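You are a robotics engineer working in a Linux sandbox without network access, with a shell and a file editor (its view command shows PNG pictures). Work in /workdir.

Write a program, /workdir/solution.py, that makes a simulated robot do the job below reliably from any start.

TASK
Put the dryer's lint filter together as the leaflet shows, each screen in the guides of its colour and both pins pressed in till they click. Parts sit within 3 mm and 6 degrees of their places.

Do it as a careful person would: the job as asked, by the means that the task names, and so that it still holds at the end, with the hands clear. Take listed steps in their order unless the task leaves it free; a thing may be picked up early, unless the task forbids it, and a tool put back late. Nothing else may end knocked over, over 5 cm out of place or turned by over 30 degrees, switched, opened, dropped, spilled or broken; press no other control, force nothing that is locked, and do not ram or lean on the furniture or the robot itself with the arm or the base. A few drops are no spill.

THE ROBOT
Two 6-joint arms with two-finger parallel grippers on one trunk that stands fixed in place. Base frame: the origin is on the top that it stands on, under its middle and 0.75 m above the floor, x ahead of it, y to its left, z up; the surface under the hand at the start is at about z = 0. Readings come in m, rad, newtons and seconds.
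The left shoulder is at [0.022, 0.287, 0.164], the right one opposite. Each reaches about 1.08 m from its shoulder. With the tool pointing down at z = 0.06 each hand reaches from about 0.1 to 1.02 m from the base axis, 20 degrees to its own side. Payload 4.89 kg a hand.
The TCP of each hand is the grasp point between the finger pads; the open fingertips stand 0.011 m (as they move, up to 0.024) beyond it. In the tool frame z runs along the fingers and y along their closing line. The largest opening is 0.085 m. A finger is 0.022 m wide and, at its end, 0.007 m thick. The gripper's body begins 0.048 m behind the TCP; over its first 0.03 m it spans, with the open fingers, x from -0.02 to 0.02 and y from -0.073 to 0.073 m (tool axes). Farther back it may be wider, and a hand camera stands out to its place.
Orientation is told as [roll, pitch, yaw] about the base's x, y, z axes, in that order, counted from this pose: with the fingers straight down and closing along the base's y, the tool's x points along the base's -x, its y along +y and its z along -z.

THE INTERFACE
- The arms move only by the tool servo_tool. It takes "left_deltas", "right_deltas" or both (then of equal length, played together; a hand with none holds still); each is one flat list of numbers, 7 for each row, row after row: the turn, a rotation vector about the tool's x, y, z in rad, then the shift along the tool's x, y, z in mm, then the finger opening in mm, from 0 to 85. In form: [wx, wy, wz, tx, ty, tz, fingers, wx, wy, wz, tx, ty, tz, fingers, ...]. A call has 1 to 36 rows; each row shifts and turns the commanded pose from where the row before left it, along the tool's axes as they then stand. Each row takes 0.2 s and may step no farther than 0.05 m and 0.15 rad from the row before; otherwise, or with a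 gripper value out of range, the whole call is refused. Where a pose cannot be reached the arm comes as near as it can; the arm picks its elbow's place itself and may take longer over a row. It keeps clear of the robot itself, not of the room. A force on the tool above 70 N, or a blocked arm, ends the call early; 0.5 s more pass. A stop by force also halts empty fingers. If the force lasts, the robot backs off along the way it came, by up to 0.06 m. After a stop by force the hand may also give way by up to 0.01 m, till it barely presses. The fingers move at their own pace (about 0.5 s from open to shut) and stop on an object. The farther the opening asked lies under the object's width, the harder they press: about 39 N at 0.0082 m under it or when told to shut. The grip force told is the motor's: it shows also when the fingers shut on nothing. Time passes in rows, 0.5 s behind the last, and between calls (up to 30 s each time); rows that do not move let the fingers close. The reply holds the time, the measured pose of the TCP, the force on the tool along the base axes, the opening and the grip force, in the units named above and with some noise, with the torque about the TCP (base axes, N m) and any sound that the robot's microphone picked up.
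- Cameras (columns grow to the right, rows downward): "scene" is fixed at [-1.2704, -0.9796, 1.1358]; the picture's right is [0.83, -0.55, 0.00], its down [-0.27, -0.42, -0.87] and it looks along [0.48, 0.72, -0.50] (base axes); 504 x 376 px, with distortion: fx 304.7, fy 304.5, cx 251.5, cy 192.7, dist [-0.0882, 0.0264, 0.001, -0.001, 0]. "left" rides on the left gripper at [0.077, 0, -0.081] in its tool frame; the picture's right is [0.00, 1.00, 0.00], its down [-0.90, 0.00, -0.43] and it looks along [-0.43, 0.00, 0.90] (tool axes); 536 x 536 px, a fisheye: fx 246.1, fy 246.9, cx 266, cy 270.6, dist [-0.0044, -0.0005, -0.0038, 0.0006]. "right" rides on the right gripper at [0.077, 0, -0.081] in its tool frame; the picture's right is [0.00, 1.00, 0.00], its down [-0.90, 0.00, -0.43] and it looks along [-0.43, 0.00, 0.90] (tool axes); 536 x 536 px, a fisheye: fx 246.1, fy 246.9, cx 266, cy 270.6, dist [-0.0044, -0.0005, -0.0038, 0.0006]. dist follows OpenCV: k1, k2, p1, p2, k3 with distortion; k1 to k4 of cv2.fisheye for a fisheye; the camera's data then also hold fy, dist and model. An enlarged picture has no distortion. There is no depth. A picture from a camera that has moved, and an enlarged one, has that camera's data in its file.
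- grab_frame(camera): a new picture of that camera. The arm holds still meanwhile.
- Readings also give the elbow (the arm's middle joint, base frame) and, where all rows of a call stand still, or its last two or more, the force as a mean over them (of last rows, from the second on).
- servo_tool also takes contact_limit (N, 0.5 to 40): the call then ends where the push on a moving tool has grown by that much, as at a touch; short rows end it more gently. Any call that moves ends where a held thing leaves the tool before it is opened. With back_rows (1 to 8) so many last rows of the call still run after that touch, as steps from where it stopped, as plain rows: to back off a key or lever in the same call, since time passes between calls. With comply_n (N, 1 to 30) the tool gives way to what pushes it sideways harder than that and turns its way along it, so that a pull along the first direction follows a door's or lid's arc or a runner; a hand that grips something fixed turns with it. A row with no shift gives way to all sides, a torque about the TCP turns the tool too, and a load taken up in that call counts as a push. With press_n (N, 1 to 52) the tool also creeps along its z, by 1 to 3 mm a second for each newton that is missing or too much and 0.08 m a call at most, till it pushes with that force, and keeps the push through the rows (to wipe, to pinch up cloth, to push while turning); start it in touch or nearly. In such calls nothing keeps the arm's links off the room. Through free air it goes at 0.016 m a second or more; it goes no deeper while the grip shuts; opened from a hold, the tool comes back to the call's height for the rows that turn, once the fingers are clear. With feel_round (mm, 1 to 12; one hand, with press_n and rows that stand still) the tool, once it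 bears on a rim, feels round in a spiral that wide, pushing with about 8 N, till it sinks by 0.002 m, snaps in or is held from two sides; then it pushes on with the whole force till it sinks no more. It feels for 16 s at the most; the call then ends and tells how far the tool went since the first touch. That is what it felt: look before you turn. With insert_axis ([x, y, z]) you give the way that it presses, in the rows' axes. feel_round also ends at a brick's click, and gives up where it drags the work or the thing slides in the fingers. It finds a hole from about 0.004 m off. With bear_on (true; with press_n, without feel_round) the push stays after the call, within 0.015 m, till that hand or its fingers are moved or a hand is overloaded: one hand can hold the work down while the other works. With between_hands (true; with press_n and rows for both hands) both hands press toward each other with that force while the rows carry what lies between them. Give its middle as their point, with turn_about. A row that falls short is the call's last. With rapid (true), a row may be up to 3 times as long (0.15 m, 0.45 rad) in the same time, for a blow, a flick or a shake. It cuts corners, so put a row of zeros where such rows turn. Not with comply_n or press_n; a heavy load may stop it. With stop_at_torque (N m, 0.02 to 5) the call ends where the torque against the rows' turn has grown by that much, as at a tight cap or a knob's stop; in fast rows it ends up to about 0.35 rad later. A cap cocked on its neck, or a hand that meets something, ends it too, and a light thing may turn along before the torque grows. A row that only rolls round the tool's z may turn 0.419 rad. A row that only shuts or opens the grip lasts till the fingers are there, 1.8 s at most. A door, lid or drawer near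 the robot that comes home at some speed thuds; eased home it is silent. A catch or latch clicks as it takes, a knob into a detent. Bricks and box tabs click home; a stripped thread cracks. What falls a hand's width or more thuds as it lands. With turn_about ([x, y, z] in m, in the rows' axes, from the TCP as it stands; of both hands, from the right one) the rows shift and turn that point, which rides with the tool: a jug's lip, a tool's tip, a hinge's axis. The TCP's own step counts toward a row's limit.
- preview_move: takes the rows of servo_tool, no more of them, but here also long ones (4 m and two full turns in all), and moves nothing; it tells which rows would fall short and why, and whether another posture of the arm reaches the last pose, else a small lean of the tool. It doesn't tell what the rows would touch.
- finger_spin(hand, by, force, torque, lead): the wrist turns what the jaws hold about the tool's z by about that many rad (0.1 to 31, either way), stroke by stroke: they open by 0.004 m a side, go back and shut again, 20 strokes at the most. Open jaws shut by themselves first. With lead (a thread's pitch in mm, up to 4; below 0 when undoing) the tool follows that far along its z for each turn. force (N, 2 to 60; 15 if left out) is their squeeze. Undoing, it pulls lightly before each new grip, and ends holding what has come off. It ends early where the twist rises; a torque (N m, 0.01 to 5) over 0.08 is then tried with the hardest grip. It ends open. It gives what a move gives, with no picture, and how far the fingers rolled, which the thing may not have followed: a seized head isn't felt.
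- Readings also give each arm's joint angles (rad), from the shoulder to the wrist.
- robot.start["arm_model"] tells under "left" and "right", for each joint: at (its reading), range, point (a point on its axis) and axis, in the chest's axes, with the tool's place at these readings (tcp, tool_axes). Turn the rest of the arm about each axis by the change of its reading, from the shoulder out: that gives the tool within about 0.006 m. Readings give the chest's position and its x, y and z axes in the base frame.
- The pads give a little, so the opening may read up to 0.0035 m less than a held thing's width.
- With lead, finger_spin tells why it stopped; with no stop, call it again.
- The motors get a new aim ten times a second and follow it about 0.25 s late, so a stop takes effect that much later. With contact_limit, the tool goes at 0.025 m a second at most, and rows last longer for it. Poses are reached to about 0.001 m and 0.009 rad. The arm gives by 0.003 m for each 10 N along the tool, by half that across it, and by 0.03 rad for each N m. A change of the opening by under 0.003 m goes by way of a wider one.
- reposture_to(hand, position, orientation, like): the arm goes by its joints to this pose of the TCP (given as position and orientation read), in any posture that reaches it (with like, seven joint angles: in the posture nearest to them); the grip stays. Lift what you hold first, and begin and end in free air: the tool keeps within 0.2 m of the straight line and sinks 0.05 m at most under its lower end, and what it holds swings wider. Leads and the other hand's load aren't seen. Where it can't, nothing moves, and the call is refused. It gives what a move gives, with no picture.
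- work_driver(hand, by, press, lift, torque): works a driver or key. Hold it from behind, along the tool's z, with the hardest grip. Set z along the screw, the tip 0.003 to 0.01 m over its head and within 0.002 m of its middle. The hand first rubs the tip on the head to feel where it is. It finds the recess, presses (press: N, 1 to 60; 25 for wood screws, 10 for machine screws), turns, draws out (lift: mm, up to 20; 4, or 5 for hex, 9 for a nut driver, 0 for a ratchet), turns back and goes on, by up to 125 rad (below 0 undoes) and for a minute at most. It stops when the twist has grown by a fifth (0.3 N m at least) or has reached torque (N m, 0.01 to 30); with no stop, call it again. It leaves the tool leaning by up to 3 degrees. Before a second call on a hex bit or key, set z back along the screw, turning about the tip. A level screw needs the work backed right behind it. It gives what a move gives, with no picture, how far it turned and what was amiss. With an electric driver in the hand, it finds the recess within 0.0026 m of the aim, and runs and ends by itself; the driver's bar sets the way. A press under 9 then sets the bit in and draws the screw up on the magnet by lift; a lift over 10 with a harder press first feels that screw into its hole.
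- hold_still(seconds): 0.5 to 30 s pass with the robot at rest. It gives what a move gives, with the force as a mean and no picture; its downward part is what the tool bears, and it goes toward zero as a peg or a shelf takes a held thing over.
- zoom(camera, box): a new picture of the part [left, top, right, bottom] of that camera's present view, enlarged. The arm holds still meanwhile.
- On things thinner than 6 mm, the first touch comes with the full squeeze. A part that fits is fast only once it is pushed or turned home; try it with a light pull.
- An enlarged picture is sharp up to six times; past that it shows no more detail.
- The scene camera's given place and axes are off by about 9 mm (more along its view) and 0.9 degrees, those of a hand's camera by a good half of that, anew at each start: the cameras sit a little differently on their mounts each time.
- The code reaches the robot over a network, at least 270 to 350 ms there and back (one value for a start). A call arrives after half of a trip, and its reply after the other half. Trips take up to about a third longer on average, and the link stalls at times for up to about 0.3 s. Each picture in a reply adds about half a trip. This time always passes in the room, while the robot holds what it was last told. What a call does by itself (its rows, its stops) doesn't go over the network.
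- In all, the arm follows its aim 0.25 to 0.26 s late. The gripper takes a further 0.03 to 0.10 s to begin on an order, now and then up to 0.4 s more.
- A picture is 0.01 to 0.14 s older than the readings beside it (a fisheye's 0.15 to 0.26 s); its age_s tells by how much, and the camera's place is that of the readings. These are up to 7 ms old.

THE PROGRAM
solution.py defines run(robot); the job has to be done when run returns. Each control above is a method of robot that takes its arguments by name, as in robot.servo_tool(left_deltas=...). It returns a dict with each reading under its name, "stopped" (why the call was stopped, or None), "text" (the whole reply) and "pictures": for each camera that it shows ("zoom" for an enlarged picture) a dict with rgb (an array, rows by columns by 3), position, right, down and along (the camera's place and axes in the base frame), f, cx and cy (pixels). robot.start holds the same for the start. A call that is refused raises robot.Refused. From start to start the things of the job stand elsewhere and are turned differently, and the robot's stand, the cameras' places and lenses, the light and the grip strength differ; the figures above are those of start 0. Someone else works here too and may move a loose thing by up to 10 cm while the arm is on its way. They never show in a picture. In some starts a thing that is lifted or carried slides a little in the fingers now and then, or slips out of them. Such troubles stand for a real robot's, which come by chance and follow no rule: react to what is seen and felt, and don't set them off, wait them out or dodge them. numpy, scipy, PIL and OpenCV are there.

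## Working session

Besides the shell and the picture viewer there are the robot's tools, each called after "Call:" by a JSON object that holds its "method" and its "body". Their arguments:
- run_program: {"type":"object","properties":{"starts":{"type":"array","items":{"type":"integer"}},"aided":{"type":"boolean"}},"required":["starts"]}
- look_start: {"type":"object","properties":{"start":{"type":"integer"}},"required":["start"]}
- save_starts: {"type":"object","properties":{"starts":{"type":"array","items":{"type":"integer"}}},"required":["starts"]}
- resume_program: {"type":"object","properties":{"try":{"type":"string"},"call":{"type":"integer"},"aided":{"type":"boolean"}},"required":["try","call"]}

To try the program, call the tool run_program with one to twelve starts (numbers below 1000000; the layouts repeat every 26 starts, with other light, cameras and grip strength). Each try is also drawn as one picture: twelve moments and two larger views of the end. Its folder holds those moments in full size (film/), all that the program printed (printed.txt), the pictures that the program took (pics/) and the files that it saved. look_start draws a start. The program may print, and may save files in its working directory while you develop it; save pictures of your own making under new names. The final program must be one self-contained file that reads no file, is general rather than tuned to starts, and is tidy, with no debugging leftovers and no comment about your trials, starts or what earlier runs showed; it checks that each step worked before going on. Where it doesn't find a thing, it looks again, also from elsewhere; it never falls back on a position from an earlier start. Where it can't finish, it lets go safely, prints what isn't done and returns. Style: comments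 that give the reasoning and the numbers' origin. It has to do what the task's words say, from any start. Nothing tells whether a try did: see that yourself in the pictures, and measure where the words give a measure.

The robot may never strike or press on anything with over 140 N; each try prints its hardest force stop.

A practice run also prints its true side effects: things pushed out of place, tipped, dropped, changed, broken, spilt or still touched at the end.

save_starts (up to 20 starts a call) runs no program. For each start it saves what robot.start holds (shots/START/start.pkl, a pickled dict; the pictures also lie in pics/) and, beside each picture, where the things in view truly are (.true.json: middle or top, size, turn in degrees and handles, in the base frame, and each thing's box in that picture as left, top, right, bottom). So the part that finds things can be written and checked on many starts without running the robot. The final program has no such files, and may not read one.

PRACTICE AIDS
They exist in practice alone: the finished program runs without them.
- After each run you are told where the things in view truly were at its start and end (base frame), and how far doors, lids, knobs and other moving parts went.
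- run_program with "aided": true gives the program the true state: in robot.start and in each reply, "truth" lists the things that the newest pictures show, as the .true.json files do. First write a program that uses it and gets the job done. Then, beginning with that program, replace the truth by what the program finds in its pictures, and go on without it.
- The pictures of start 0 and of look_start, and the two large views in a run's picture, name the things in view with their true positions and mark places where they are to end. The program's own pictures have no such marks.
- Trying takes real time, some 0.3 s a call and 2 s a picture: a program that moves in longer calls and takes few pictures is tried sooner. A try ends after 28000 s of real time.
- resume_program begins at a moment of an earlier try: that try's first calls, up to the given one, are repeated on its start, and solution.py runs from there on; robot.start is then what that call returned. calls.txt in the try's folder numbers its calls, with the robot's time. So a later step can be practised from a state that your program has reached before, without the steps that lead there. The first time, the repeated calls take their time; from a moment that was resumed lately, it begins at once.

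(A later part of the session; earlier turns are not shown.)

Call:
{"method": "run_program", "body": {"starts": [1052,1053,1054,1055,1056,1057,1058,1059,1060,1061,1062,1063]}}

```text
start 1052: the program ran to its end; ended at 684 s after 474 calls; force stops 0; side effects: none; picture: runs/036_start1052/film.png
truly, at the start (base frame, m): filter housing middle [0.31, -0.029, 0.026], turned -172.0 degrees; orange mesh screen middle [0.368, 0.155, 0.039], turned -87.0 degrees; green mesh screen middle [0.362, 0.265, 0.039], turned -87.0 degrees; purple mesh screen middle [0.365, 0.21, 0.039], turned -87.0 degrees; filter foam block middle [0.264, 0.298, 0.037], turned 42.0 degrees; filter foam block middle [0.088, 0.158, 0.03], turned -49.0 degrees; seal frame middle [0.252, -0.326, 0.023], turned -87.0 degrees; filter cover middle [0.382, -0.32, 0.032], turned -87.0 degrees; locking pin middle [0.14, -0.097, 0.02], turned 175.0 degrees; locking pin middle [0.143, -0.017, 0.02], turned 155.0 degrees; small spray bottle trigger middle [0.57, 0.769, 0.18], turned to -0.0 degrees (shut 0.0, open 20.0); small spray bottle middle [0.58, 0.74, 0.112], turned -70.0 degrees; cream trolley middle [0.488, 0.475, 0.382], turned -90.0 degrees; lint roller middle [0.34, 0.67, 0.026], turned -6.0 degrees; iron plug middle [0.738, 0.84, 0.18], turned -90.0 degrees; pen pot middle [0.67, 0.66, 0.049], turned -90.0 degrees
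truly, at the end (base frame, m): filter housing middle [0.311, -0.03, 0.026], turned -172.0 degrees; orange mesh screen middle [0.37, -0.022, 0.038], turned 8.0 degrees; purple mesh screen middle [0.252, -0.037, 0.038], turned -172.0 degrees; filter foam block middle [0.282, -0.034, 0.037], turned 8.0 degrees; seal frame middle [0.31, -0.03, 0.043], turned 8.0 degrees; filter cover middle [0.311, -0.03, 0.07], turned -172.0 degrees; locking pin middle [0.206, -0.044, 0.048], turned -94.0 degrees; locking pin middle [0.416, -0.015, 0.048], turned 79.0 degrees; lint filter parts board middle [0.31, 0.205, 0.017], turned -87.0 degrees; lint filter leaflet middle [0.56, -0.032, 0.133], turned -90.0 degrees; lint filter fittings board middle [0.316, -0.323, 0.01], turned -87.0 degrees; top white drawer unit drawer middle [0.169, -0.22, -0.111], slid to 0.0 (shut 0.0, open 0.475)
truly, parts that move: small spray bottle trigger turns from 0 (shut) to 20 (open) degrees: -0 at the start, -0 to -0 on the way, -0 at the end; top white drawer unit drawer slides from 0 (shut) to 475 (open) mm: 0 at the start, 0 to 0 on the way, 0 at the end; trolley castor turns from 0 (shut) to 360 (open) degrees: 0 at the start, 0 to 0 on the way, 0 at the end; trolley wheel turns from 0 (shut) to 360 (open) degrees: 0 at the start, 0 to 0 on the way, 0 at the end; right white cupboard door turns from 0 (shut) to 108 (open) degrees: 0 at the start, 0 to 0 on the way, 0 at the end; second white drawer unit drawer slides from 0 (shut) to 475 (open) mm: 0 at the start, 0 to 0 on the way, 0 at the end; trolley castor turns from 0 (shut) to 360 (open) degrees: 0 at the start, 0 to 0 on the way, 0 at the end; trolley wheel turns from 0 (shut) to 360 (open) degrees: 0 at the start, 0 to 0 on the way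, 0 at the end
the filter is together

start 1053: the program ran to its end; ended at 874 s after 634 calls; force stops 0; side effects: none; picture: runs/036_start1053/film.png
truly, at the start (base frame, m): filter housing middle [0.289, 0.008, 0.026], turned -95.0 degrees; orange mesh screen middle [0.383, 0.194, 0.039], turned -87.0 degrees; green mesh screen middle [0.378, 0.304, 0.039], turned -87.0 degrees; purple mesh screen middle [0.381, 0.249, 0.039], turned -87.0 degrees; filter foam block middle [0.452, 0.347, 0.03], turned -7.0 degrees; filter foam block middle [0.145, 0.212, 0.03], turned -162.0 degrees; seal frame middle [0.261, -0.254, 0.023], turned -90.0 degrees; filter cover middle [0.391, -0.254, 0.032], turned -90.0 degrees; locking pin middle [0.27, 0.291, 0.028], turned -29.0 degrees; locking pin middle [0.169, -0.035, 0.02], turned 5.0 degrees; lint filter leaflet middle [0.56, 0.018, 0.133], turned -90.0 degrees; cream trolley middle [0.488, 0.525, 0.382], turned -90.0 degrees; trolley castor middle [0.307, 0.433, 0.028], turned to 0.0 degrees (shut 0.0, open 360.0); lint filter parts board middle [0.326, 0.247, 0.017], turned -87.0 degrees; trolley wheel middle [0.302, 0.433, 0.015], turned to 0.0 degrees (shut 0.0, open 360.0); lint filter fittings board middle [0.325, -0.254, 0.01], turned -90.0 degrees
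truly, at the end (base frame, m): filter housing middle [0.288, 0.008, 0.026], turned -95.0 degrees; orange mesh screen middle [0.294, 0.068, 0.038], turned 85.0 degrees; green mesh screen middle [0.288, 0.009, 0.038], turned -95.0 degrees; purple mesh screen middle [0.282, -0.052, 0.038], turned 85.0 degrees; filter foam block middle [0.284, -0.022, 0.037], turned 85.0 degrees; filter foam block middle [0.29, 0.037, 0.037], turned -95.0 degrees; seal frame middle [0.287, 0.008, 0.043], turned 85.0 degrees; filter cover middle [0.287, 0.009, 0.07], turned -95.0 degrees; locking pin middle [0.278, -0.097, 0.048], turned 62.0 degrees; locking pin middle [0.297, 0.114, 0.048], turned 145.0 degrees; lint filter fittings board middle [0.325, -0.254, 0.01], turned -90.0 degrees; lint filter leaflet middle [0.56, 0.018, 0.133], turned -90.0 degrees; top white drawer unit drawer middle [0.169, -0.17, -0.111], slid to 0.0 (shut 0.0, open 0.475); lint filter parts board middle [0.326, 0.247, 0.017], turned -87.0 degrees
truly, parts that move: trolley castor turns from 0 (shut) to 360 (open) degrees: 0 at the start, 0 to 0 on the way, 0 at the end; trolley wheel turns from 0 (shut) to 360 (open) degrees: 0 at the start, 0 to 0 on the way, 0 at the end; top white drawer unit drawer slides from 0 (shut) to 475 (open) mm: 0 at the start, 0 to 0 on the way, 0 at the end; trolley castor turns from 0 (shut) to 360 (open) degrees: 0 at the start, 0 to 0 on the way, 0 at the end; trolley wheel turns from 0 (shut) to 360 (open) degrees: 0 at the start, 0 to 0 on the way, 0 at the end; trolley castor turns from 0 (shut) to 360 (open) degrees: 0 at the start, 0 to 0 on the way, 0 at the end; trolley wheel turns from 0 (shut) to 360 (open) degrees: 0 at the start, 0 to 0 on the way, 0 at the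 end; second white drawer unit drawer slides from 0 (shut) to 475 (open) mm: 0 at the start, 0 to 0 on the way, 0 at the end
the fingers missed the pin; looking again
the pin isn't where it was; looking again
the pin was laid down for a better grasp; looking again
the filter is together

start 1054: the program ran to its end; ended at 673 s after 484 calls; force stops 0; side effects: none; picture: runs/036_start1054/film.png
truly, at the start (base frame, m): filter housing middle [0.279, 0.024, 0.026], turned 135.0 degrees; orange mesh screen middle [0.365, 0.198, 0.039], turned -90.0 degrees; green mesh screen middle [0.365, 0.308, 0.039], turned -90.0 degrees; purple mesh screen middle [0.365, 0.253, 0.039], turned -90.0 degrees; filter foam block middle [0.08, 0.184, 0.03], turned -175.0 degrees; filter foam block middle [0.25, 0.197, 0.038], turned -90.0 degrees; seal frame middle [0.25, -0.27, 0.023], turned -92.0 degrees; filter cover middle [0.38, -0.275, 0.032], turned -92.0 degrees; locking pin middle [0.248, 0.286, 0.028], turned -11.0 degrees; locking pin middle [0.407, 0.343, 0.02], turned 30.0 degrees; lint filter parts board middle [0.31, 0.253, 0.017], turned -90.0 degrees; trolley castor middle [0.307, 0.433, 0.028], turned to 0.0 degrees (shut 0.0, open 360.0); lint filter leaflet middle [0.56, 0.018, 0.133], turned -90.0 degrees; trolley wheel middle [0.302, 0.433, 0.015], turned to 0.0 degrees (shut 0.0, open 360.0); cream trolley middle [0.488, 0.525, 0.382], turned -90.0 degrees; lint filter fittings board middle [0.314, -0.272, 0.01], turned -92.0 degrees
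truly, at the end (base frame, m): filter housing middle [0.279, 0.024, 0.026], turned 135.0 degrees; orange mesh screen middle [0.323, -0.018, 0.038], turned -44.0 degrees; green mesh screen middle [0.279, 0.023, 0.038], turned -45.0 degrees; purple mesh screen middle [0.237, 0.066, 0.038], turned -44.0 degrees; filter foam block middle [0.258, 0.046, 0.037], turned 135.0 degrees; filter foam block middle [0.3, 0.004, 0.037], turned -45.0 degrees; seal frame middle [0.279, 0.025, 0.043], turned -45.0 degrees; filter cover middle [0.279, 0.023, 0.07], turned 135.0 degrees; locking pin middle [0.355, -0.051, 0.048], turned -145.0 degrees; locking pin middle [0.204, 0.098, 0.048], turned -112.0 degrees; lint filter parts board middle [0.31, 0.253, 0.017], turned -90.0 degrees; lint filter leaflet middle [0.56, 0.018, 0.133], turned -90.0 degrees; trolley castor middle [0.307, 0.433, 0.028], turned to 0.0 degrees (shut 0.0, open 360.0); trolley wheel middle [0.302, 0.433, 0.015], turned to 0.0 degrees (shut 0.0, open 360.0); top white drawer unit drawer middle [0.169, -0.17, -0.111], slid to 0.0 (shut 0.0, open 0.475); lint filter fittings board middle [0.314, -0.272, 0.01], turned -92.0 degrees
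truly, parts that move: trolley castor turns from 0 (shut) to 360 (open) degrees: 0 at the start, 0 to 0 on the way, 0 at the end; trolley wheel turns from 0 (shut) to 360 (open) degrees: 0 at the start, 0 to 0 on the way, 0 at the end; top white drawer unit drawer slides from 0 (shut) to 475 (open) mm: 0 at the start, 0 to 0 on the way, 0 at the end; trolley castor turns from 0 (shut) to 360 (open) degrees: 0 at the start, 0 to 0 on the way, 0 at the end; trolley wheel turns from 0 (shut) to 360 (open) degrees: 0 at the start, 0 to 0 on the way, 0 at the end; trolley castor turns from 0 (shut) to 360 (open) degrees: 0 at the start, 0 to 0 on the way, 0 at the end; trolley wheel turns from 0 (shut) to 360 (open) degrees: 0 at the start, 0 to 0 on the way, 0 at the end; second white drawer unit drawer slides from 0 (shut) to 475 (open) mm: 0 at the start, 0 to 0 on the way, 0 at the end
the filter is together

start 1055: the program ran to its end; ended at 746 s after 559 calls; force stops 0; side effects: none; picture: runs/036_start1055/film.png
truly, at the start (base frame, m): filter housing middle [0.271, 0.005, 0.026], turned -97.0 degrees; orange mesh screen middle [0.388, 0.186, 0.039], turned -91.0 degrees; green mesh screen middle [0.39, 0.296, 0.039], turned -91.0 degrees; purple mesh screen middle [0.389, 0.241, 0.039], turned -91.0 degrees; filter foam block middle [0.257, 0.373, 0.012], turned -110.0 degrees; filter foam block middle [0.232, 0.188, 0.038], turned 129.0 degrees; seal frame middle [0.25, -0.27, 0.023], turned -92.0 degrees; filter cover middle [0.449, -0.314, 0.031], turned 6.0 degrees; locking pin middle [0.149, 0.26, 0.02], turned 160.0 degrees; locking pin middle [0.41, 0.334, 0.02], turned 10.0 degrees; lint filter leaflet middle [0.56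, 0.018, 0.133], turned -90.0 degrees; cream trolley middle [0.488, 0.525, 0.382], turned -90.0 degrees; trolley castor middle [0.307, 0.433, 0.028], turned to 0.0 degrees (shut 0.0, open 360.0); trolley wheel middle [0.302, 0.433, 0.015], turned to 0.0 degrees (shut 0.0, open 360.0); lint filter parts board middle [0.334, 0.242, 0.017], turned -91.0 degrees; trolley castor middle [0.307, 0.617, 0.028], turned to 0.0 degrees (shut 0.0, open 360.0)
truly, at the end (base frame, m): filter housing middle [0.272, 0.005, 0.026], turned -97.0 degrees; orange mesh screen middle [0.28, 0.064, 0.038], turned 83.0 degrees; green mesh screen middle [0.273, 0.004, 0.038], turned -98.0 degrees; purple mesh screen middle [0.265, -0.055, 0.038], turned -97.0 degrees; filter foam block middle [0.268, -0.026, 0.037], turned -97.0 degrees; filter foam block middle [0.276, 0.033, 0.037], turned 83.0 degrees; seal frame middle [0.272, 0.004, 0.043], turned 83.0 degrees; filter cover middle [0.273, 0.005, 0.07], turned 83.0 degrees; locking pin middle [0.286, 0.11, 0.048], turned -109.0 degrees; locking pin middle [0.259, -0.1, 0.048], turned 31.0 degrees; lint filter fittings board middle [0.314, -0.272, 0.01], turned -92.0 degrees; lint filter leaflet middle [0.56, 0.018, 0.133], turned -90.0 degrees; top white drawer unit drawer middle [0.169, -0.17, -0.111], slid to 0.0 (shut 0.0, open 0.475); lint filter parts board middle [0.334, 0.242, 0.017], turned -91.0 degrees
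truly, parts that move: trolley castor turns from 0 (shut) to 360 (open) degrees: 0 at the start, 0 to 0 on the way, 0 at the end; trolley wheel turns from 0 (shut) to 360 (open) degrees: 0 at the start, 0 to 0 on the way, 0 at the end; trolley castor turns from 0 (shut) to 360 (open) degrees: 0 at the start, 0 to 0 on the way, 0 at the end; top white drawer unit drawer slides from 0 (shut) to 475 (open) mm: 0 at the start, 0 to 0 on the way, 0 at the end; second white drawer unit drawer slides from 0 (shut) to 475 (open) mm: 0 at the start, 0 to 0 on the way, 0 at the end; trolley castor turns from 0 (shut) to 360 (open) degrees: 0 at the start, 0 to 0 on the way, 0 at the end; trolley wheel turns from 0 (shut) to 360 (open) degrees: 0 at the start, 0 to 0 on the way, 0 at the end; trolley wheel turns from 0 (shut) to 360 (open) degrees: 0 at the start, 0 to 0 on the way, 0 at the end
the filter is together

start 1056: the program ran to its end; ended at 649 s after 467 calls; force stops 0; side effects: none; picture: runs/036_start1056/film.png
truly, at the start (base frame, m): filter housing middle [0.289, 0.016, 0.026], turned -85.0 degrees; orange mesh screen middle [0.365, 0.198, 0.039], turned -90.0 degrees; green mesh screen middle [0.365, 0.308, 0.039], turned -90.0 degrees; purple mesh screen middle [0.365, 0.253, 0.039], turned -90.0 degrees; filter foam block middle [0.131, 0.074, 0.03], turned -19.0 degrees; filter foam block middle [0.178, -0.043, 0.03], turned -160.0 degrees; seal frame middle [0.247, -0.26, 0.023], turned -86.0 degrees; filter cover middle [0.377, -0.252, 0.032], turned -86.0 degrees; locking pin middle [0.423, 0.101, 0.02], turned -53.0 degrees; locking pin middle [0.378, 0.35, 0.02], turned 104.0 degrees; lint filter parts board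 middle [0.31, 0.253, 0.017], turned -90.0 degrees; lint filter leaflet middle [0.56, 0.018, 0.133], turned -90.0 degrees; trolley castor middle [0.307, 0.433, 0.028], turned to 0.0 degrees (shut 0.0, open 360.0); trolley wheel middle [0.302, 0.433, 0.015], turned to 0.0 degrees (shut 0.0, open 360.0); cream trolley middle [0.488, 0.525, 0.382], turned -90.0 degrees; lint filter fittings board middle [0.311, -0.256, 0.01], turned -86.0 degrees
truly, at the end (base frame, m): filter housing middle [0.289, 0.016, 0.026], turned -85.0 degrees; orange mesh screen middle [0.284, 0.076, 0.038], turned -85.0 degrees; green mesh screen middle [0.29, 0.015, 0.038], turned -85.0 degrees; purple mesh screen middle [0.296, -0.044, 0.038], turned -85.0 degrees; filter foam block middle [0.292, -0.015, 0.037], turned -85.0 degrees; filter foam block middle [0.286, 0.044, 0.037], turned -85.0 degrees; seal frame middle [0.289, 0.016, 0.043], turned -85.0 degrees; filter cover middle [0.289, 0.016, 0.07], turned -85.0 degrees; locking pin middle [0.28, 0.121, 0.048], turned 111.0 degrees; locking pin middle [0.299, -0.09, 0.048], turned 107.0 degrees; lint filter fittings board middle [0.311, -0.256, 0.01], turned -86.0 degrees; lint filter leaflet middle [0.56, 0.018, 0.133], turned -90.0 degrees; top white drawer unit drawer middle [0.169, -0.17, -0.111], slid to 0.0 (shut 0.0, open 0.475); lint filter parts board middle [0.31, 0.253, 0.017], turned -90.0 degrees
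truly, parts that move: trolley castor turns from 0 (shut) to 360 (open) degrees: 0 at the start, 0 to 0 on the way, 0 at the end; trolley wheel turns from 0 (shut) to 360 (open) degrees: 0 at the start, 0 to 0 on the way, 0 at the end; top white drawer unit drawer slides from 0 (shut) to 475 (open) mm: 0 at the start, 0 to 0 on the way, 0 at the end; second white drawer unit drawer slides from 0 (shut) to 475 (open) mm: 0 at the start, 0 to 0 on the way, 0 at the end; third white drawer unit drawer slides from 0 (shut) to 475 (open) mm: 0 at the start, 0 to 0 on the way, 0 at the end; trolley castor turns from 0 (shut) to 360 (open) degrees: 0 at the start, 0 to 0 on the way, 0 at the end; trolley wheel turns from 0 (shut) to 360 (open) degrees: 0 at the start, 0 to 0 on the way, 0 at the end; trolley castor turns from 0 (shut) to 360 (open) degrees: 0 at the start, 0 to 0 on the way, 0 at the end
the filter is together

start 1057: the program ran to its end; ended at 740 s after 556 calls; force stops 0; side effects: none; picture: runs/036_start1057/film.png
truly, at the start (base frame, m): filter housing middle [0.289, 0.033, 0.026], turned -91.0 degrees; orange mesh screen middle [0.365, 0.198, 0.039], turned -90.0 degrees; green mesh screen middle [0.365, 0.308, 0.039], turned -90.0 degrees; purple mesh screen middle [0.365, 0.253, 0.039], turned -90.0 degrees; filter foam block middle [0.468, 0.303, 0.03], turned 35.0 degrees; filter foam block middle [0.145, 0.191, 0.012], turned 154.0 degrees; seal frame middle [0.248, -0.254, 0.023], turned -92.0 degrees; filter cover middle [0.378, -0.258, 0.032], turned -92.0 degrees; locking pin middle [0.298, 0.259, 0.028], turned 72.0 degrees; locking pin middle [0.152, 0.042, 0.02], turned -48.0 degrees; lint filter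 leaflet middle [0.561, 0.016, 0.133], turned -88.0 degrees; cream trolley middle [0.488, 0.525, 0.382], turned -90.0 degrees; lint filter parts board middle [0.31, 0.253, 0.017], turned -90.0 degrees; trolley castor middle [0.307, 0.433, 0.028], turned to 0.0 degrees (shut 0.0, open 360.0); trolley wheel middle [0.302, 0.433, 0.015], turned to 0.0 degrees (shut 0.0, open 360.0); toy panda middle [0.69, 0.285, 0.05], turned -90.0 degrees
truly, at the end (base frame, m): filter housing middle [0.291, 0.032, 0.026], turned -91.0 degrees; orange mesh screen middle [0.292, 0.091, 0.038], turned 89.0 degrees; green mesh screen middle [0.291, 0.032, 0.038], turned 89.0 degrees; purple mesh screen middle [0.29, -0.028, 0.038], turned -91.0 degrees; filter foam block middle [0.289, 0.002, 0.037], turned 89.0 degrees; filter foam block middle [0.292, 0.061, 0.037], turned 89.0 degrees; seal frame middle [0.29, 0.031, 0.043], turned 89.0 degrees; filter cover middle [0.291, 0.031, 0.07], turned 89.0 degrees; locking pin middle [0.289, -0.074, 0.048], turned 149.0 degrees; locking pin middle [0.292, 0.138, 0.048], turned 83.0 degrees; lint filter fittings board middle [0.312, -0.256, 0.01], turned -92.0 degrees; lint filter leaflet middle [0.561, 0.016, 0.133], turned -88.0 degrees; top white drawer unit drawer middle [0.169, -0.17, -0.111], slid to 0.0 (shut 0.0, open 0.475); lint filter parts board middle [0.31, 0.253, 0.017], turned -90.0 degrees
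truly, parts that move: trolley castor turns from 0 (shut) to 360 (open) degrees: 0 at the start, 0 to 0 on the way, 0 at the end; trolley wheel turns from 0 (shut) to 360 (open) degrees: 0 at the start, 0 to 0 on the way, 0 at the end; top white drawer unit drawer slides from 0 (shut) to 475 (open) mm: 0 at the start, 0 to 0 on the way, 0 at the end; right white cupboard door turns from 0 (shut) to 108 (open) degrees: 0 at the start, 0 to 0 on the way, 0 at the end; second white drawer unit drawer slides from 0 (shut) to 475 (open) mm: 0 at the start, 0 to 0 on the way, 0 at the end; trolley castor turns from 0 (shut) to 360 (open) degrees: 0 at the start, 0 to 0 on the way, 0 at the end; trolley castor turns from 0 (shut) to 360 (open) degrees: 0 at the start, 0 to 0 on the way, 0 at the end; trolley wheel turns from 0 (shut) to 360 (open) degrees: 0 at the start, 0 to 0 on the way, 0 at the end
the filter is together

start 1058: the program ran to its end; ended at 663 s after 478 calls; force stops 0; side effects: none; picture: runs/036_start1058/film.png
truly, at the start (base frame, m): filter housing middle [0.29, 0.018, 0.026], turned -90.0 degrees; orange mesh screen middle [0.365, 0.198, 0.039], turned -90.0 degrees; green mesh screen middle [0.365, 0.308, 0.039], turned -90.0 degrees; purple mesh screen middle [0.365, 0.253, 0.039], turned -90.0 degrees; filter foam block middle [0.187, -0.042, 0.03], turned 165.0 degrees; filter foam block middle [0.12, 0.135, 0.03], turned -29.0 degrees; seal frame middle [0.248, -0.249, 0.023], turned -88.0 degrees; filter cover middle [0.378, -0.245, 0.032], turned -88.0 degrees; locking pin middle [0.425, 0.093, 0.02], turned 83.0 degrees; locking pin middle [0.364, 0.161, 0.02], turned 180.0 degrees; lint filter leaflet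 middle [0.56, 0.018, 0.133], turned -90.0 degrees; lint filter parts board middle [0.31, 0.253, 0.017], turned -90.0 degrees; cream trolley middle [0.488, 0.525, 0.382], turned -90.0 degrees; lint filter fittings board middle [0.312, -0.247, 0.01], turned -88.0 degrees; trolley castor middle [0.307, 0.433, 0.028], turned to 0.0 degrees (shut 0.0, open 360.0); trolley wheel middle [0.302, 0.433, 0.015], turned to 0.0 degrees (shut 0.0, open 360.0)
truly, at the end (base frame, m): filter housing middle [0.29, 0.017, 0.026], turned -90.0 degrees; orange mesh screen middle [0.291, 0.077, 0.038], turned -90.0 degrees; green mesh screen middle [0.289, 0.017, 0.038], turned -90.0 degrees; purple mesh screen middle [0.29, -0.043, 0.038], turned -90.0 degrees; filter foam block middle [0.29, 0.046, 0.037], turned -90.0 degrees; filter foam block middle [0.291, -0.014, 0.037], turned 90.0 degrees; seal frame middle [0.29, 0.018, 0.043], turned -90.0 degrees; filter cover middle [0.291, 0.018, 0.07], turned 90.0 degrees; locking pin middle [0.291, 0.123, 0.048], turned 82.0 degrees; locking pin middle [0.29, -0.089, 0.048], turned 104.0 degrees; lint filter fittings board middle [0.312, -0.247, 0.01], turned -88.0 degrees; lint filter leaflet middle [0.56, 0.018, 0.133], turned -90.0 degrees; top white drawer unit drawer middle [0.169, -0.17, -0.111], slid to 0.0 (shut 0.0, open 0.475); lint filter parts board middle [0.31, 0.252, 0.017], turned -90.0 degrees
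truly, parts that move: trolley castor turns from 0 (shut) to 360 (open) degrees: 0 at the start, 0 to 0 on the way, 0 at the end; trolley wheel turns from 0 (shut) to 360 (open) degrees: 0 at the start, 0 to 0 on the way, 0 at the end; top white drawer unit drawer slides from 0 (shut) to 475 (open) mm: 0 at the start, 0 to 0 on the way, 0 at the end; trolley castor turns from 0 (shut) to 360 (open) degrees: 0 at the start, 0 to 0 on the way, 0 at the end; trolley wheel turns from 0 (shut) to 360 (open) degrees: 0 at the start, 0 to 0 on the way, 0 at the end; trolley castor turns from 0 (shut) to 360 (open) degrees: 0 at the start, 0 to 0 on the way, 0 at the end; trolley wheel turns from 0 (shut) to 360 (open) degrees: 0 at the start, 0 to 0 on the way, 0 at the end
the filter is together

start 1059: the program ran to its end; ended at 684 s after 461 calls; force stops 0; side effects: none; picture: runs/036_start1059/film.png
truly, at the start (base frame, m): filter housing middle [0.242, -0.019, 0.026], turned -166.0 degrees; orange mesh screen middle [0.327, 0.197, 0.039], turned -88.0 degrees; green mesh screen middle [0.323, 0.307, 0.039], turned -88.0 degrees; purple mesh screen middle [0.325, 0.252, 0.039], turned -88.0 degrees; filter foam block middle [0.208, 0.311, 0.038], turned -88.0 degrees; filter foam block middle [0.131, 0.123, 0.03], turned 9.0 degrees; seal frame middle [0.194, -0.251, 0.023], turned -90.0 degrees; filter cover middle [0.324, -0.25, 0.032], turned -90.0 degrees; locking pin middle [0.084, 0.087, 0.02], turned 4.0 degrees; locking pin middle [0.103, 0.211, 0.02], turned 154.0 degrees; lint filter leaflet middle [0.51, 0.015, 0.133], turned -89.0 degrees; cream trolley middle [0.361, 0.646, 0.382], turned -95.0 degrees; trolley castor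 middle [0.53, 0.544, 0.028], turned to -78.2 degrees (shut 0.0, open 360.0); trolley wheel middle [0.529, 0.549, 0.015], turned to 22.2 degrees (shut 0.0, open 360.0); lint filter parts board middle [0.27, 0.25, 0.017], turned -88.0 degrees; yellow toy chick middle [0.616, 0.341, 0.025], turned -84.0 degrees
truly, at the end (base frame, m): filter housing middle [0.24, -0.02, 0.026], turned -166.0 degrees; orange mesh screen middle [0.299, -0.005, 0.038], turned 14.0 degrees; green mesh screen middle [0.24, -0.02, 0.038], turned -166.0 degrees; purple mesh screen middle [0.182, -0.034, 0.038], turned -166.0 degrees; filter foam block middle [0.21, -0.027, 0.037], turned -166.0 degrees; filter foam block middle [0.268, -0.012, 0.037], turned 14.0 degrees; seal frame middle [0.239, -0.02, 0.043], turned 14.0 degrees; filter cover middle [0.24, -0.02, 0.07], turned -166.0 degrees; locking pin middle [0.343, 0.006, 0.048], turned 142.0 degrees; locking pin middle [0.137, -0.045, 0.048], turned 43.0 degrees; lint filter fittings board middle [0.258, -0.251, 0.01], turned -90.0 degrees; top white drawer unit drawer middle [0.119, -0.17, -0.111], slid to 0.0 (shut 0.0, open 0.475); lint filter leaflet middle [0.51, 0.015, 0.133], turned -89.0 degrees; lint filter parts board middle [0.27, 0.25, 0.017], turned -88.0 degrees
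truly, parts that move: trolley castor turns from 0 (shut) to 360 (open) degrees: -78.2 at the start, -78.2 to 71.6 on the way, 71.6 at the end; trolley wheel turns from 0 (shut) to 360 (open) degrees: 22.2 at the start, 22.2 to 70.1 on the way, 70.1 at the end; top white drawer unit drawer slides from 0 (shut) to 475 (open) mm: 0 at the start, 0 to 0 on the way, 0 at the end; second white drawer unit drawer slides from 0 (shut) to 475 (open) mm: 0 at the start, 0 to 0 on the way, 0 at the end; trolley castor turns from 0 (shut) to 360 (open) degrees: 71.6 at the start, 71.6 to 71.6 on the way, 71.6 at the end; trolley castor turns from 0 (shut) to 360 (open) degrees: -78.2 at the start, -78.2 to -78.2 on the way, -78.2 at the end; trolley wheel turns from 0 (shut) to 360 (open) degrees: 70.1 at the start, 70.1 to 70.1 on the way, 70.1 at the end; trolley wheel turns from 0 (shut) to 360 (open) degrees: 22.2 at the start, 22.2 to 22.2 on the way, 22.2 at the end
the filter is together

start 1060: the program ran to its end; ended at 650 s after 456 calls; force stops 0; side effects: none; picture: runs/036_start1060/film.png
truly, at the start (base frame, m): filter housing middle [0.312, -0.044, 0.026], turned -1.0 degrees; orange mesh screen middle [0.365, 0.198, 0.039], turned -90.0 degrees; green mesh screen middle [0.365, 0.308, 0.039], turned -90.0 degrees; purple mesh screen middle [0.365, 0.253, 0.039], turned -90.0 degrees; filter foam block middle [0.25, 0.317, 0.038], turned -90.0 degrees; filter foam block middle [0.472, 0.287, 0.03], turned 85.0 degrees; seal frame middle [0.261, -0.254, 0.023], turned -90.0 degrees; filter cover middle [0.391, -0.254, 0.032], turned -90.0 degrees; locking pin middle [0.384, 0.039, 0.02], turned -90.0 degrees; locking pin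 middle [0.228, 0.109, 0.02], turned 136.0 degrees; lint filter parts board middle [0.31, 0.253, 0.017], turned -90.0 degrees; lint filter leaflet middle [0.56, 0.018, 0.133], turned -90.0 degrees; trolley castor middle [0.307, 0.433, 0.028], turned to 0.0 degrees (shut 0.0, open 360.0); trolley wheel middle [0.302, 0.433, 0.015], turned to 0.0 degrees (shut 0.0, open 360.0); cream trolley middle [0.488, 0.525, 0.382], turned -90.0 degrees; lint filter fittings board middle [0.325, -0.254, 0.01], turned -90.0 degrees
truly, at the end (base frame, m): filter housing middle [0.313, -0.044, 0.026], turned 0.0 degrees; orange mesh screen middle [0.254, -0.044, 0.038], turned 180.0 degrees; green mesh screen middle [0.314, -0.043, 0.038], turned 0.0 degrees; purple mesh screen middle [0.373, -0.044, 0.038], turned 179.0 degrees; filter foam block middle [0.344, -0.043, 0.037], turned 179.0 degrees; filter foam block middle [0.284, -0.044, 0.037], turned 180.0 degrees; seal frame middle [0.314, -0.044, 0.043], turned 180.0 degrees; filter cover middle [0.313, -0.044, 0.07], turned 179.0 degrees; locking pin middle [0.207, -0.043, 0.048], turned 173.0 degrees; locking pin middle [0.419, -0.044, 0.048], turned -160.0 degrees; lint filter leaflet middle [0.56, 0.018, 0.133], turned -90.0 degrees; lint filter fittings board middle [0.325, -0.254, 0.01], turned -90.0 degrees; lint filter parts board middle [0.31, 0.253, 0.017], turned -90.0 degrees; top white drawer unit drawer middle [0.169, -0.17, -0.111], slid to 0.0 (shut 0.0, open 0.475)
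truly, parts that move: trolley castor turns from 0 (shut) to 360 (open) degrees: 0 at the start, 0 to 0 on the way, 0 at the end; trolley wheel turns from 0 (shut) to 360 (open) degrees: 0 at the start, 0 to 0 on the way, 0 at the end; top white drawer unit drawer slides from 0 (shut) to 475 (open) mm: 0 at the start, 0 to 0 on the way, 0 at the end; second white drawer unit drawer slides from 0 (shut) to 475 (open) mm: 0 at the start, 0 to 0 on the way, 0 at the end; trolley castor turns from 0 (shut) to 360 (open) degrees: 0 at the start, 0 to 0 on the way, 0 at the end; trolley wheel turns from 0 (shut) to 360 (open) degrees: 0 at the start, 0 to 0 on the way, 0 at the end; trolley castor turns from 0 (shut) to 360 (open) degrees: 0 at the start, 0 to 0 on the way, 0 at the end; trolley wheel turns from 0 (shut) to 360 (open) degrees: 0 at the start, 0 to 0 on the way, 0 at the end
the filter is together

start 1061: the program ran to its end; ended at 908 s after 880 calls; force stops 0; side effects: none; picture: runs/036_start1061/film.png
truly, at the start (base frame, m): filter housing middle [0.32, 0.026, 0.026], turned -149.0 degrees; orange mesh screen middle [0.37, 0.19, 0.039], turned -93.0 degrees; green mesh screen middle [0.376, 0.3, 0.039], turned -93.0 degrees; purple mesh screen middle [0.373, 0.245, 0.039], turned -93.0 degrees; filter foam block middle [0.119, 0.16, 0.03], turned -58.0 degrees; filter foam block middle [0.169, 0.329, 0.012], turned 1.0 degrees; seal frame middle [0.253, -0.269, 0.023], turned -89.0 degrees; filter cover middle [0.383, -0.267, 0.032], turned -89.0 degrees; locking pin middle [0.149, 0.014, 0.02], turned -9.0 degrees; locking pin middle [0.135, 0.233, 0.02], turned -158.0 degrees; lint filter parts board middle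 [0.318, 0.248, 0.017], turned -93.0 degrees; lint filter leaflet middle [0.56, 0.018, 0.133], turned -90.0 degrees; trolley castor middle [0.307, 0.433, 0.028], turned to 0.0 degrees (shut 0.0, open 360.0); trolley wheel middle [0.302, 0.433, 0.015], turned to 0.0 degrees (shut 0.0, open 360.0); cream trolley middle [0.488, 0.525, 0.382], turned -90.0 degrees; toy panda middle [0.69, 0.285, 0.05], turned -90.0 degrees
truly, at the end (base frame, m): filter housing middle [0.321, 0.027, 0.026], turned -149.0 degrees; orange mesh screen middle [0.372, 0.058, 0.038], turned 31.0 degrees; green mesh screen middle [0.32, 0.028, 0.038], turned -149.0 degrees; purple mesh screen middle [0.269, -0.004, 0.038], turned 31.0 degrees; filter foam block middle [0.346, 0.042, 0.037], turned -149.0 degrees; filter foam block middle [0.295, 0.01, 0.037], turned 31.0 degrees; seal frame middle [0.32, 0.026, 0.043], turned 31.0 degrees; filter cover middle [0.321, 0.028, 0.07], turned -149.0 degrees; locking pin middle [0.411, 0.082, 0.048], turned 81.0 degrees; locking pin middle [0.23, -0.028, 0.048], turned 114.0 degrees; lint filter leaflet middle [0.56, 0.018, 0.133], turned -90.0 degrees; lint filter fittings board middle [0.317, -0.268, 0.01], turned -89.0 degrees; lint filter parts board middle [0.318, 0.248, 0.017], turned -93.0 degrees; top white drawer unit drawer middle [0.169, -0.17, -0.111], slid to 0.0 (shut 0.0, open 0.475)
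truly, parts that move: trolley castor turns from 0 (shut) to 360 (open) degrees: 0 at the start, 0 to 0 on the way, 0 at the end; trolley wheel turns from 0 (shut) to 360 (open) degrees: 0 at the start, 0 to 0 on the way, 0 at the end; top white drawer unit drawer slides from 0 (shut) to 475 (open) mm: 0 at the start, 0 to 0 on the way, 0 at the end; trolley castor turns from 0 (shut) to 360 (open) degrees: 0 at the start, 0 to 0 on the way, 0 at the end; trolley wheel turns from 0 (shut) to 360 (open) degrees: 0 at the start, 0 to 0 on the way, 0 at the end; trolley castor turns from 0 (shut) to 360 (open) degrees: 0 at the start, 0 to 0 on the way, 0 at the end; trolley wheel turns from 0 (shut) to 360 (open) degrees: 0 at the start, 0 to 0 on the way, 0 at the end; right white cupboard door turns from 0 (shut) to 108 (open) degrees: 0 at the start, 0 to 0 on the way, 0 at the end
the foam block was laid down for a better grasp; looking again
the filter is together

start 1062: the program ran to its end; ended at 846 s after 652 calls; force stops 0; side effects: none; picture: runs/036_start1062/film.png
truly, at the start (base frame, m): filter housing middle [0.281, -0.065, 0.026], turned -10.0 degrees; orange mesh screen middle [0.37, 0.142, 0.039], turned -92.0 degrees; green mesh screen middle [0.373, 0.252, 0.039], turned -92.0 degrees; purple mesh screen middle [0.371, 0.197, 0.039], turned -92.0 degrees; filter foam block middle [0.158, 0.289, 0.012], turned 157.0 degrees; filter foam block middle [0.259, 0.102, 0.036], turned 139.0 degrees; seal frame middle [0.255, -0.314, 0.023], turned -88.0 degrees; filter cover middle [0.385, -0.31, 0.032], turned -88.0 degrees; locking pin middle [0.326, 0.284, 0.014], turned -38.0 degrees; locking pin middle [0.138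, 0.098, 0.02], turned 99.0 degrees; small spray bottle trigger middle [0.57, 0.769, 0.18], turned to -0.0 degrees (shut 0.0, open 20.0); small spray bottle middle [0.58, 0.74, 0.112], turned -70.0 degrees; cream trolley middle [0.488, 0.475, 0.382], turned -90.0 degrees; lint roller middle [0.34, 0.67, 0.026], turned -6.0 degrees; lint filter leaflet middle [0.56, -0.032, 0.133], turned -90.0 degrees; iron plug middle [0.738, 0.84, 0.18], turned -90.0 degrees
truly, at the end (base frame, m): filter housing middle [0.281, -0.064, 0.026], turned -10.0 degrees; orange mesh screen middle [0.221, -0.053, 0.038], turned -11.0 degrees; purple mesh screen middle [0.339, -0.076, 0.038], turned -10.0 degrees; filter foam block middle [0.311, -0.07, 0.037], turned -10.0 degrees; filter foam block middle [0.252, -0.06, 0.037], turned 170.0 degrees; seal frame middle [0.28, -0.064, 0.043], turned -10.0 degrees; filter cover middle [0.28, -0.064, 0.07], turned 170.0 degrees; locking pin middle [0.385, -0.084, 0.049], turned -131.0 degrees; locking pin middle [0.177, -0.045, 0.048], turned -1.0 degrees; lint filter leaflet middle [0.56, -0.032, 0.133], turned -90.0 degrees; lint filter fittings board middle [0.319, -0.312, 0.01], turned -88.0 degrees; lint filter parts board middle [0.316, 0.198, 0.017], turned -92.0 degrees; top white drawer unit drawer middle [0.169, -0.22, -0.111], slid to 0.0 (shut 0.0, open 0.475)
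truly, parts that move: small spray bottle trigger turns from 0 (shut) to 20 (open) degrees: -0 at the start, -0 to -0 on the way, -0 at the end; top white drawer unit drawer slides from 0 (shut) to 475 (open) mm: 0 at the start, 0 to 0 on the way, 0 at the end; trolley castor turns from 0 (shut) to 360 (open) degrees: 0 at the start, 0 to 0 on the way, 0 at the end; trolley wheel turns from 0 (shut) to 360 (open) degrees: 0 at the start, 0 to 0 on the way, 0 at the end; trolley castor turns from 0 (shut) to 360 (open) degrees: 0 at the start, 0 to 0 on the way, 0 at the end; trolley wheel turns from 0 (shut) to 360 (open) degrees: 0 at the start, 0 to 0 on the way, 0 at the end; trolley castor turns from 0 (shut) to 360 (open) degrees: 0 at the start, 0 to 0 on the way, 0 at the end; trolley wheel turns from 0 (shut) to 360 (open) degrees: 0 at the start, 0 to 0 on the way, 0 at the end
the hand didn't arrive (stopped in row 1 (right hand): the held thing left the tool; the commanded pose is now the measured one); looking again
the cover slipped out of the fingers; looking again
the filter is together

start 1063: the program ran to its end; ended at 1092 s after 1165 calls; force stops 0; side effects: none; picture: runs/036_start1063/film.png
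truly, at the start (base frame, m): filter housing middle [0.21, -0.035, 0.026], turned 5.0 degrees; orange mesh screen middle [0.381, 0.216, 0.039], turned -94.0 degrees; green mesh screen middle [0.388, 0.326, 0.039], turned -94.0 degrees; purple mesh screen middle [0.385, 0.271, 0.039], turned -94.0 degrees; filter foam block middle [0.232, 0.152, 0.03], turned -40.0 degrees; filter foam block middle [0.131, 0.259, 0.03], turned -134.0 degrees; seal frame middle [0.246, -0.265, 0.023], turned -86.0 degrees; filter cover middle [0.376, -0.257, 0.032], turned -86.0 degrees; locking pin middle [0.285, 0.238, 0.028], turned -97.0 degrees; locking pin middle [0.168, 0.08, 0.02], turned -105.0 degrees; lint filter leaflet middle [0.56, 0.018, 0.133], turned -90.0 degrees; lint filter parts board middle [0.33, 0.275, 0.017], turned -94.0 degrees; trolley castor middle [0.307, 0.433, 0.028], turned to 0.0 degrees (shut 0.0, open 360.0); trolley wheel middle [0.302, 0.433, 0.015], turned to 0.0 degrees (shut 0.0, open 360.0); cream trolley middle [0.488, 0.525, 0.382], turned -90.0 degrees
truly, at the end (base frame, m): filter housing middle [0.207, -0.036, 0.026], turned 5.0 degrees; orange mesh screen middle [0.147, -0.04, 0.038], turned -175.0 degrees; green mesh screen middle [0.207, -0.036, 0.038], turned -175.0 degrees; purple mesh screen middle [0.267, -0.031, 0.038], turned 4.0 degrees; filter foam block middle [0.178, -0.039, 0.037], turned -175.0 degrees; filter foam block middle [0.238, -0.034, 0.037], turned -175.0 degrees; seal frame middle [0.206, -0.036, 0.043], turned 5.0 degrees; filter cover middle [0.207, -0.036, 0.07], turned -175.0 degrees; locking pin middle [0.313, -0.027, 0.048], turned -23.0 degrees; locking pin middle [0.102, -0.045, 0.048], turned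 79.0 degrees; top white drawer unit drawer middle [0.169, -0.17, -0.111], slid to 0.0 (shut 0.0, open 0.475); lint filter fittings board middle [0.31, -0.261, 0.01], turned -86.0 degrees; lint filter parts board middle [0.33, 0.274, 0.017], turned -94.0 degrees
truly, parts that move: trolley castor turns from 0 (shut) to 360 (open) degrees: 0 at the start, 0 to 0 on the way, 0 at the end; trolley wheel turns from 0 (shut) to 360 (open) degrees: 0 at the start, 0 to 0 on the way, 0 at the end; top white drawer unit drawer slides from 0 (shut) to 475 (open) mm: 0 at the start, 0 to 0 on the way, 0 at the end; trolley castor turns from 0 (shut) to 360 (open) degrees: 0 at the start, 0 to 0 on the way, 0 at the end; trolley wheel turns from 0 (shut) to 360 (open) degrees: 0 at the start, 0 to 0 on the way, 0 at the end; trolley castor turns from 0 (shut) to 360 (open) degrees: 0 at the start, 0 to 0 on the way, 0 at the end; trolley wheel turns from 0 (shut) to 360 (open) degrees: 0 at the start, 0 to 0 on the way, 0 at the end; right white cupboard door turns from 0 (shut) to 108 (open) degrees: 0 at the start, 0 to 0 on the way, 0 at the end
the fingers missed the pin; looking again
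the pin isn't where it was; looking again
the pin was laid down for a better grasp; looking again
the filter is together
```

```bash
cd /workdir; grep -l leant runs/036*/log.txt; for r in runs/036*; do echo $r snaps $(grep -c 'heard: snap' $r/log.txt) thud $(grep -c 'thud' $r/log.txt) lowered $(grep -c ' lowered' $r/log.txt) pressed $(grep -c ' pressed' $r/log.txt) $(grep 'seated seal' $r/log.txt | cut -d' ' -f7- | tr '\n' ';'); done; grep -h 'inspect seal\|survey seal' runs/036*/log.txt | cut -c1-120; python3 audit.py runs/036* 2>&1 | tail -30
```

```text
runs/036_start1052 snaps 2 thud 0 lowered 10 pressed 1 [0.68 -0.09 0.10 13 0.36 -1.48] 0.964;
runs/036_start1053 snaps 2 thud 0 lowered 10 pressed 1 [0.27 0.29 0.03 1.47 -0.78 3.66] 0.706;
runs/036_start1054 snaps 2 thud 0 lowered 10 pressed 2 [0.06 -1.04 -0.17 4.74 -6.33 -2.43] 0.925;
runs/036_start1055 snaps 2 thud 0 lowered 10 pressed 2 [0.46 0.68 -0.06 2.73 8.50 -1.87] 0.827;
runs/036_start1056 snaps 2 thud 0 lowered 10 pressed 2 [-0.20 -1.07 0.37 0.87 -5.94 0.64] 0.681;
runs/036_start1057 snaps 2 thud 0 lowered 9 pressed 2 [0.35 0.56 0.59 2.77 11 -3.65] 0.662;
runs/036_start1058 snaps 2 thud 0 lowered 11 pressed 0 [-0.02 -1.03 0.19 5.38 16 -0.31] 0.933;
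runs/036_start1059 snaps 2 thud 0 lowered 9 pressed 2 [0.80 -0.17 0.12 12 4.45 -1.17] 0.97;
runs/036_start1060 snaps 2 thud 0 lowered 9 pressed 1 [-0.40 0.72 -0.01 -5.64 11 -2.54] 0.822;
runs/036_start1061 snaps 2 thud 0 lowered 11 pressed 1 [0.23 -0.12 0.50 14 0.98 -3.47] 0.91;
runs/036_start1062 snaps 2 thud 0 lowered 9 pressed 1 [0.52 -0.68 -0.13 11 0.88 -2.88] 0.962;
runs/036_start1063 snaps 2 thud 0 lowered 11 pressed 1 [0.58 -0.61 0.11 10 0.89 -0.02] 0.946;
 48.0 v9 c26 survey seal frame ((<251.4 -327.4 23.1|0.4 -0.2 92.3> 0.729))
435.6 v55 c303 inspect seal frame <252.6 -326.9 23.3|0.4 -0.0 92.6> 0.811 0.927
 50.4 v9 c27 survey seal frame ((<261.4 -254.7 21.4|0.5 -0.2 89.9> 0.787))
409.6 v55 c276 inspect seal frame <260.6 -254.8 23.7|-0.3 0.2 90.2> 0.826 0.935
 46.5 v9 c27 survey seal frame ((<250.1 -271.2 22.5|0.5 -0.2 87.9> 0.722) (<251.7 -235.0 12.3|0.7 3.5 88.1> 0.637))
388.8 v51 c286 inspect seal frame <251.2 -270.8 22.8|0.4 -0.0 88.0> 0.787 0.923
 50.3 v9 c27 survey seal frame ((<250.2 -271.2 21.2|0.4 -0.2 88.2> 0.741))
432.2 v55 c288 inspect seal frame <250.7 -270.7 22.4|0.2 -0.1 88.3> 0.803 0.936
 49.0 v9 c27 survey seal frame ((<246.5 -261.1 22.6|0.1 -0.3 93.6> 0.742))
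386.3 v51 c281 inspect seal frame <247.4 -260.8 22.9|0.4 -0.1 93.7> 0.781 0.902
 56.8 v11 c31 survey seal frame ((<247.5 -253.7 22.6|0.4 -0.3 88.0> 0.666))
469.5 v53 c376 inspect seal frame <248.3 -253.8 22.9|0.3 -0.0 88.2> 0.726 0.873
 49.0 v9 c27 survey seal frame ((<248.8 -249.5 21.5|0.2 -0.2 91.8> 0.719))
387.8 v55 c277 inspect seal frame <248.5 -249.5 23.5|-0.6 0.2 92.1> 0.804 0.94
 48.5 v9 c27 survey seal frame ((<192.1 -252.3 23.3|-0.5 -0.0 90.3> 0.799))
413.9 v51 c283 inspect seal frame <193.6 -251.8 23.3|0.6 0.0 90.3> 0.814 0.925
 49.7 v9 c27 survey seal frame ((<259.5 -254.4 23.0|0.7 0.0 89.9> 0.765))
388.2 v51 c281 inspect seal frame <260.7 -254.1 23.0|0.6 -0.1 90.0> 0.773 0.906
 50.7 v9 c27 survey seal frame ((<252.2 -270.0 23.2|0.2 -0.1 90.5> 0.711))
641.3 v57 c696 inspect seal frame <253.1 -269.7 23.3|0.4 0.1 90.6> 0.781 0.893
 45.3 v9 c26 survey seal frame ((<253.3 -315.4 23.2|0.6 -0.1 91.5> 0.727) (<252.6 -278.1 14.9|0.4 2.9 91.7> 0.604))
291.6 v30 c271 survey seal frame ((<253.0 -314.5 22.5|0.7 -0.3 91.6> 0.721) (<252.6 -276.4 15.5|-0.3 2.9 91.1> 0.633))
527.3 v56 c442 inspect seal frame <254.8 -314.8 23.2|0.4 0.1 91.7> 0.81 0.951
 48.0 v9 c27 survey seal frame ((<244.1 -266.5 23.2|0.4 -0.1 93.3> 0.766) (<241.7 -228.9 16.6|1.7 2.1 93.8> 0.624))
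414.2 v55 c292 inspect seal frame <245.4 -266.1 23.2|0.5 0.0 93.6> 0.811 0.932
036_start1052 leaflet 35 load t505 [ 0.38 -0.32  0.07] | trolley -10 hand t161 [0.27 0.3  0.09] | trunk -22 wrist t87 [0.09 0.16 0.11]
036_start1053 leaflet 27 load t487 [ 0.39 -0.25  0.07] | trolley 18 load t159 [0.45 0.34 0.06] | trunk 3 hand t779 [0.13 0.06 0.14]
036_start1054 leaflet 33 load t457 [ 0.38 -0.28  0.07] | trolley 25 hand t256 [0.36 0.31 0.1 ] | trunk -10 wrist t130 [0.11 0.16 0.12]
036_start1055 leaflet 29 load t518 [ 0.41 -0.28  0.15] | trolley 13 load t185 [0.25 0.36 0.07] | trunk 50 hand t457 [ 0.16 -0.07  0.12]
036_start1056 leaflet 19 hand t533 [0.42 0.1  0.05] | trolley 26 hand t256 [0.37 0.31 0.1 ] | trunk -13 wrist t143 [0.13 0.07 0.1 ]
036_start1057 leaflet 36 load t224 [0.45 0.29 0.15] | trolley 9 hand t209 [0.47 0.3  0.1 ] | trunk -18 wrist t107 [0.18 0.12 0.14]
036_start1058 leaflet 16 hand t543 [0.43 0.09 0.05] | trolley 26 hand t264 [0.37 0.31 0.08] | trunk -5 wrist t146 [0.12 0.14 0.1 ]
036_start1059 leaflet 44 load t489 [ 0.32 -0.25  0.07] | trolley 147 hand t284 [0.32 0.31 0.08] | trunk -42 wrist t548 [0.08 0.09 0.12]
036_start1060 leaflet 17 hand t90 [0.47 0.29 0.06] | trolley 25 hand t291 [0.36 0.31 0.13] | trunk 67 wrist t615 [0.23 0.09 0.16]
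036_start1061 leaflet 26 load t724 [ 0.39 -0.08  0.14] | trolley 32 hand t495 [0.38 0.3  0.1 ] | trunk 1 wrist t106 [0.12 0.16 0.11]
036_start1062 leaflet 34 wrist t830 [ 0.4  -0.08  0.08] | trolley 31 hand t419 [0.37 0.25 0.13] | trunk -12 wrist t711 [0.14 0.1  0.12]
036_start1063 leaflet 41 load t488 [ 0.38 -0.26  0.07] | trolley 6 hand t268 [0.39 0.33 0.1 ] | trunk -47 wrist t995 [0.17 0.19 0.16]
```

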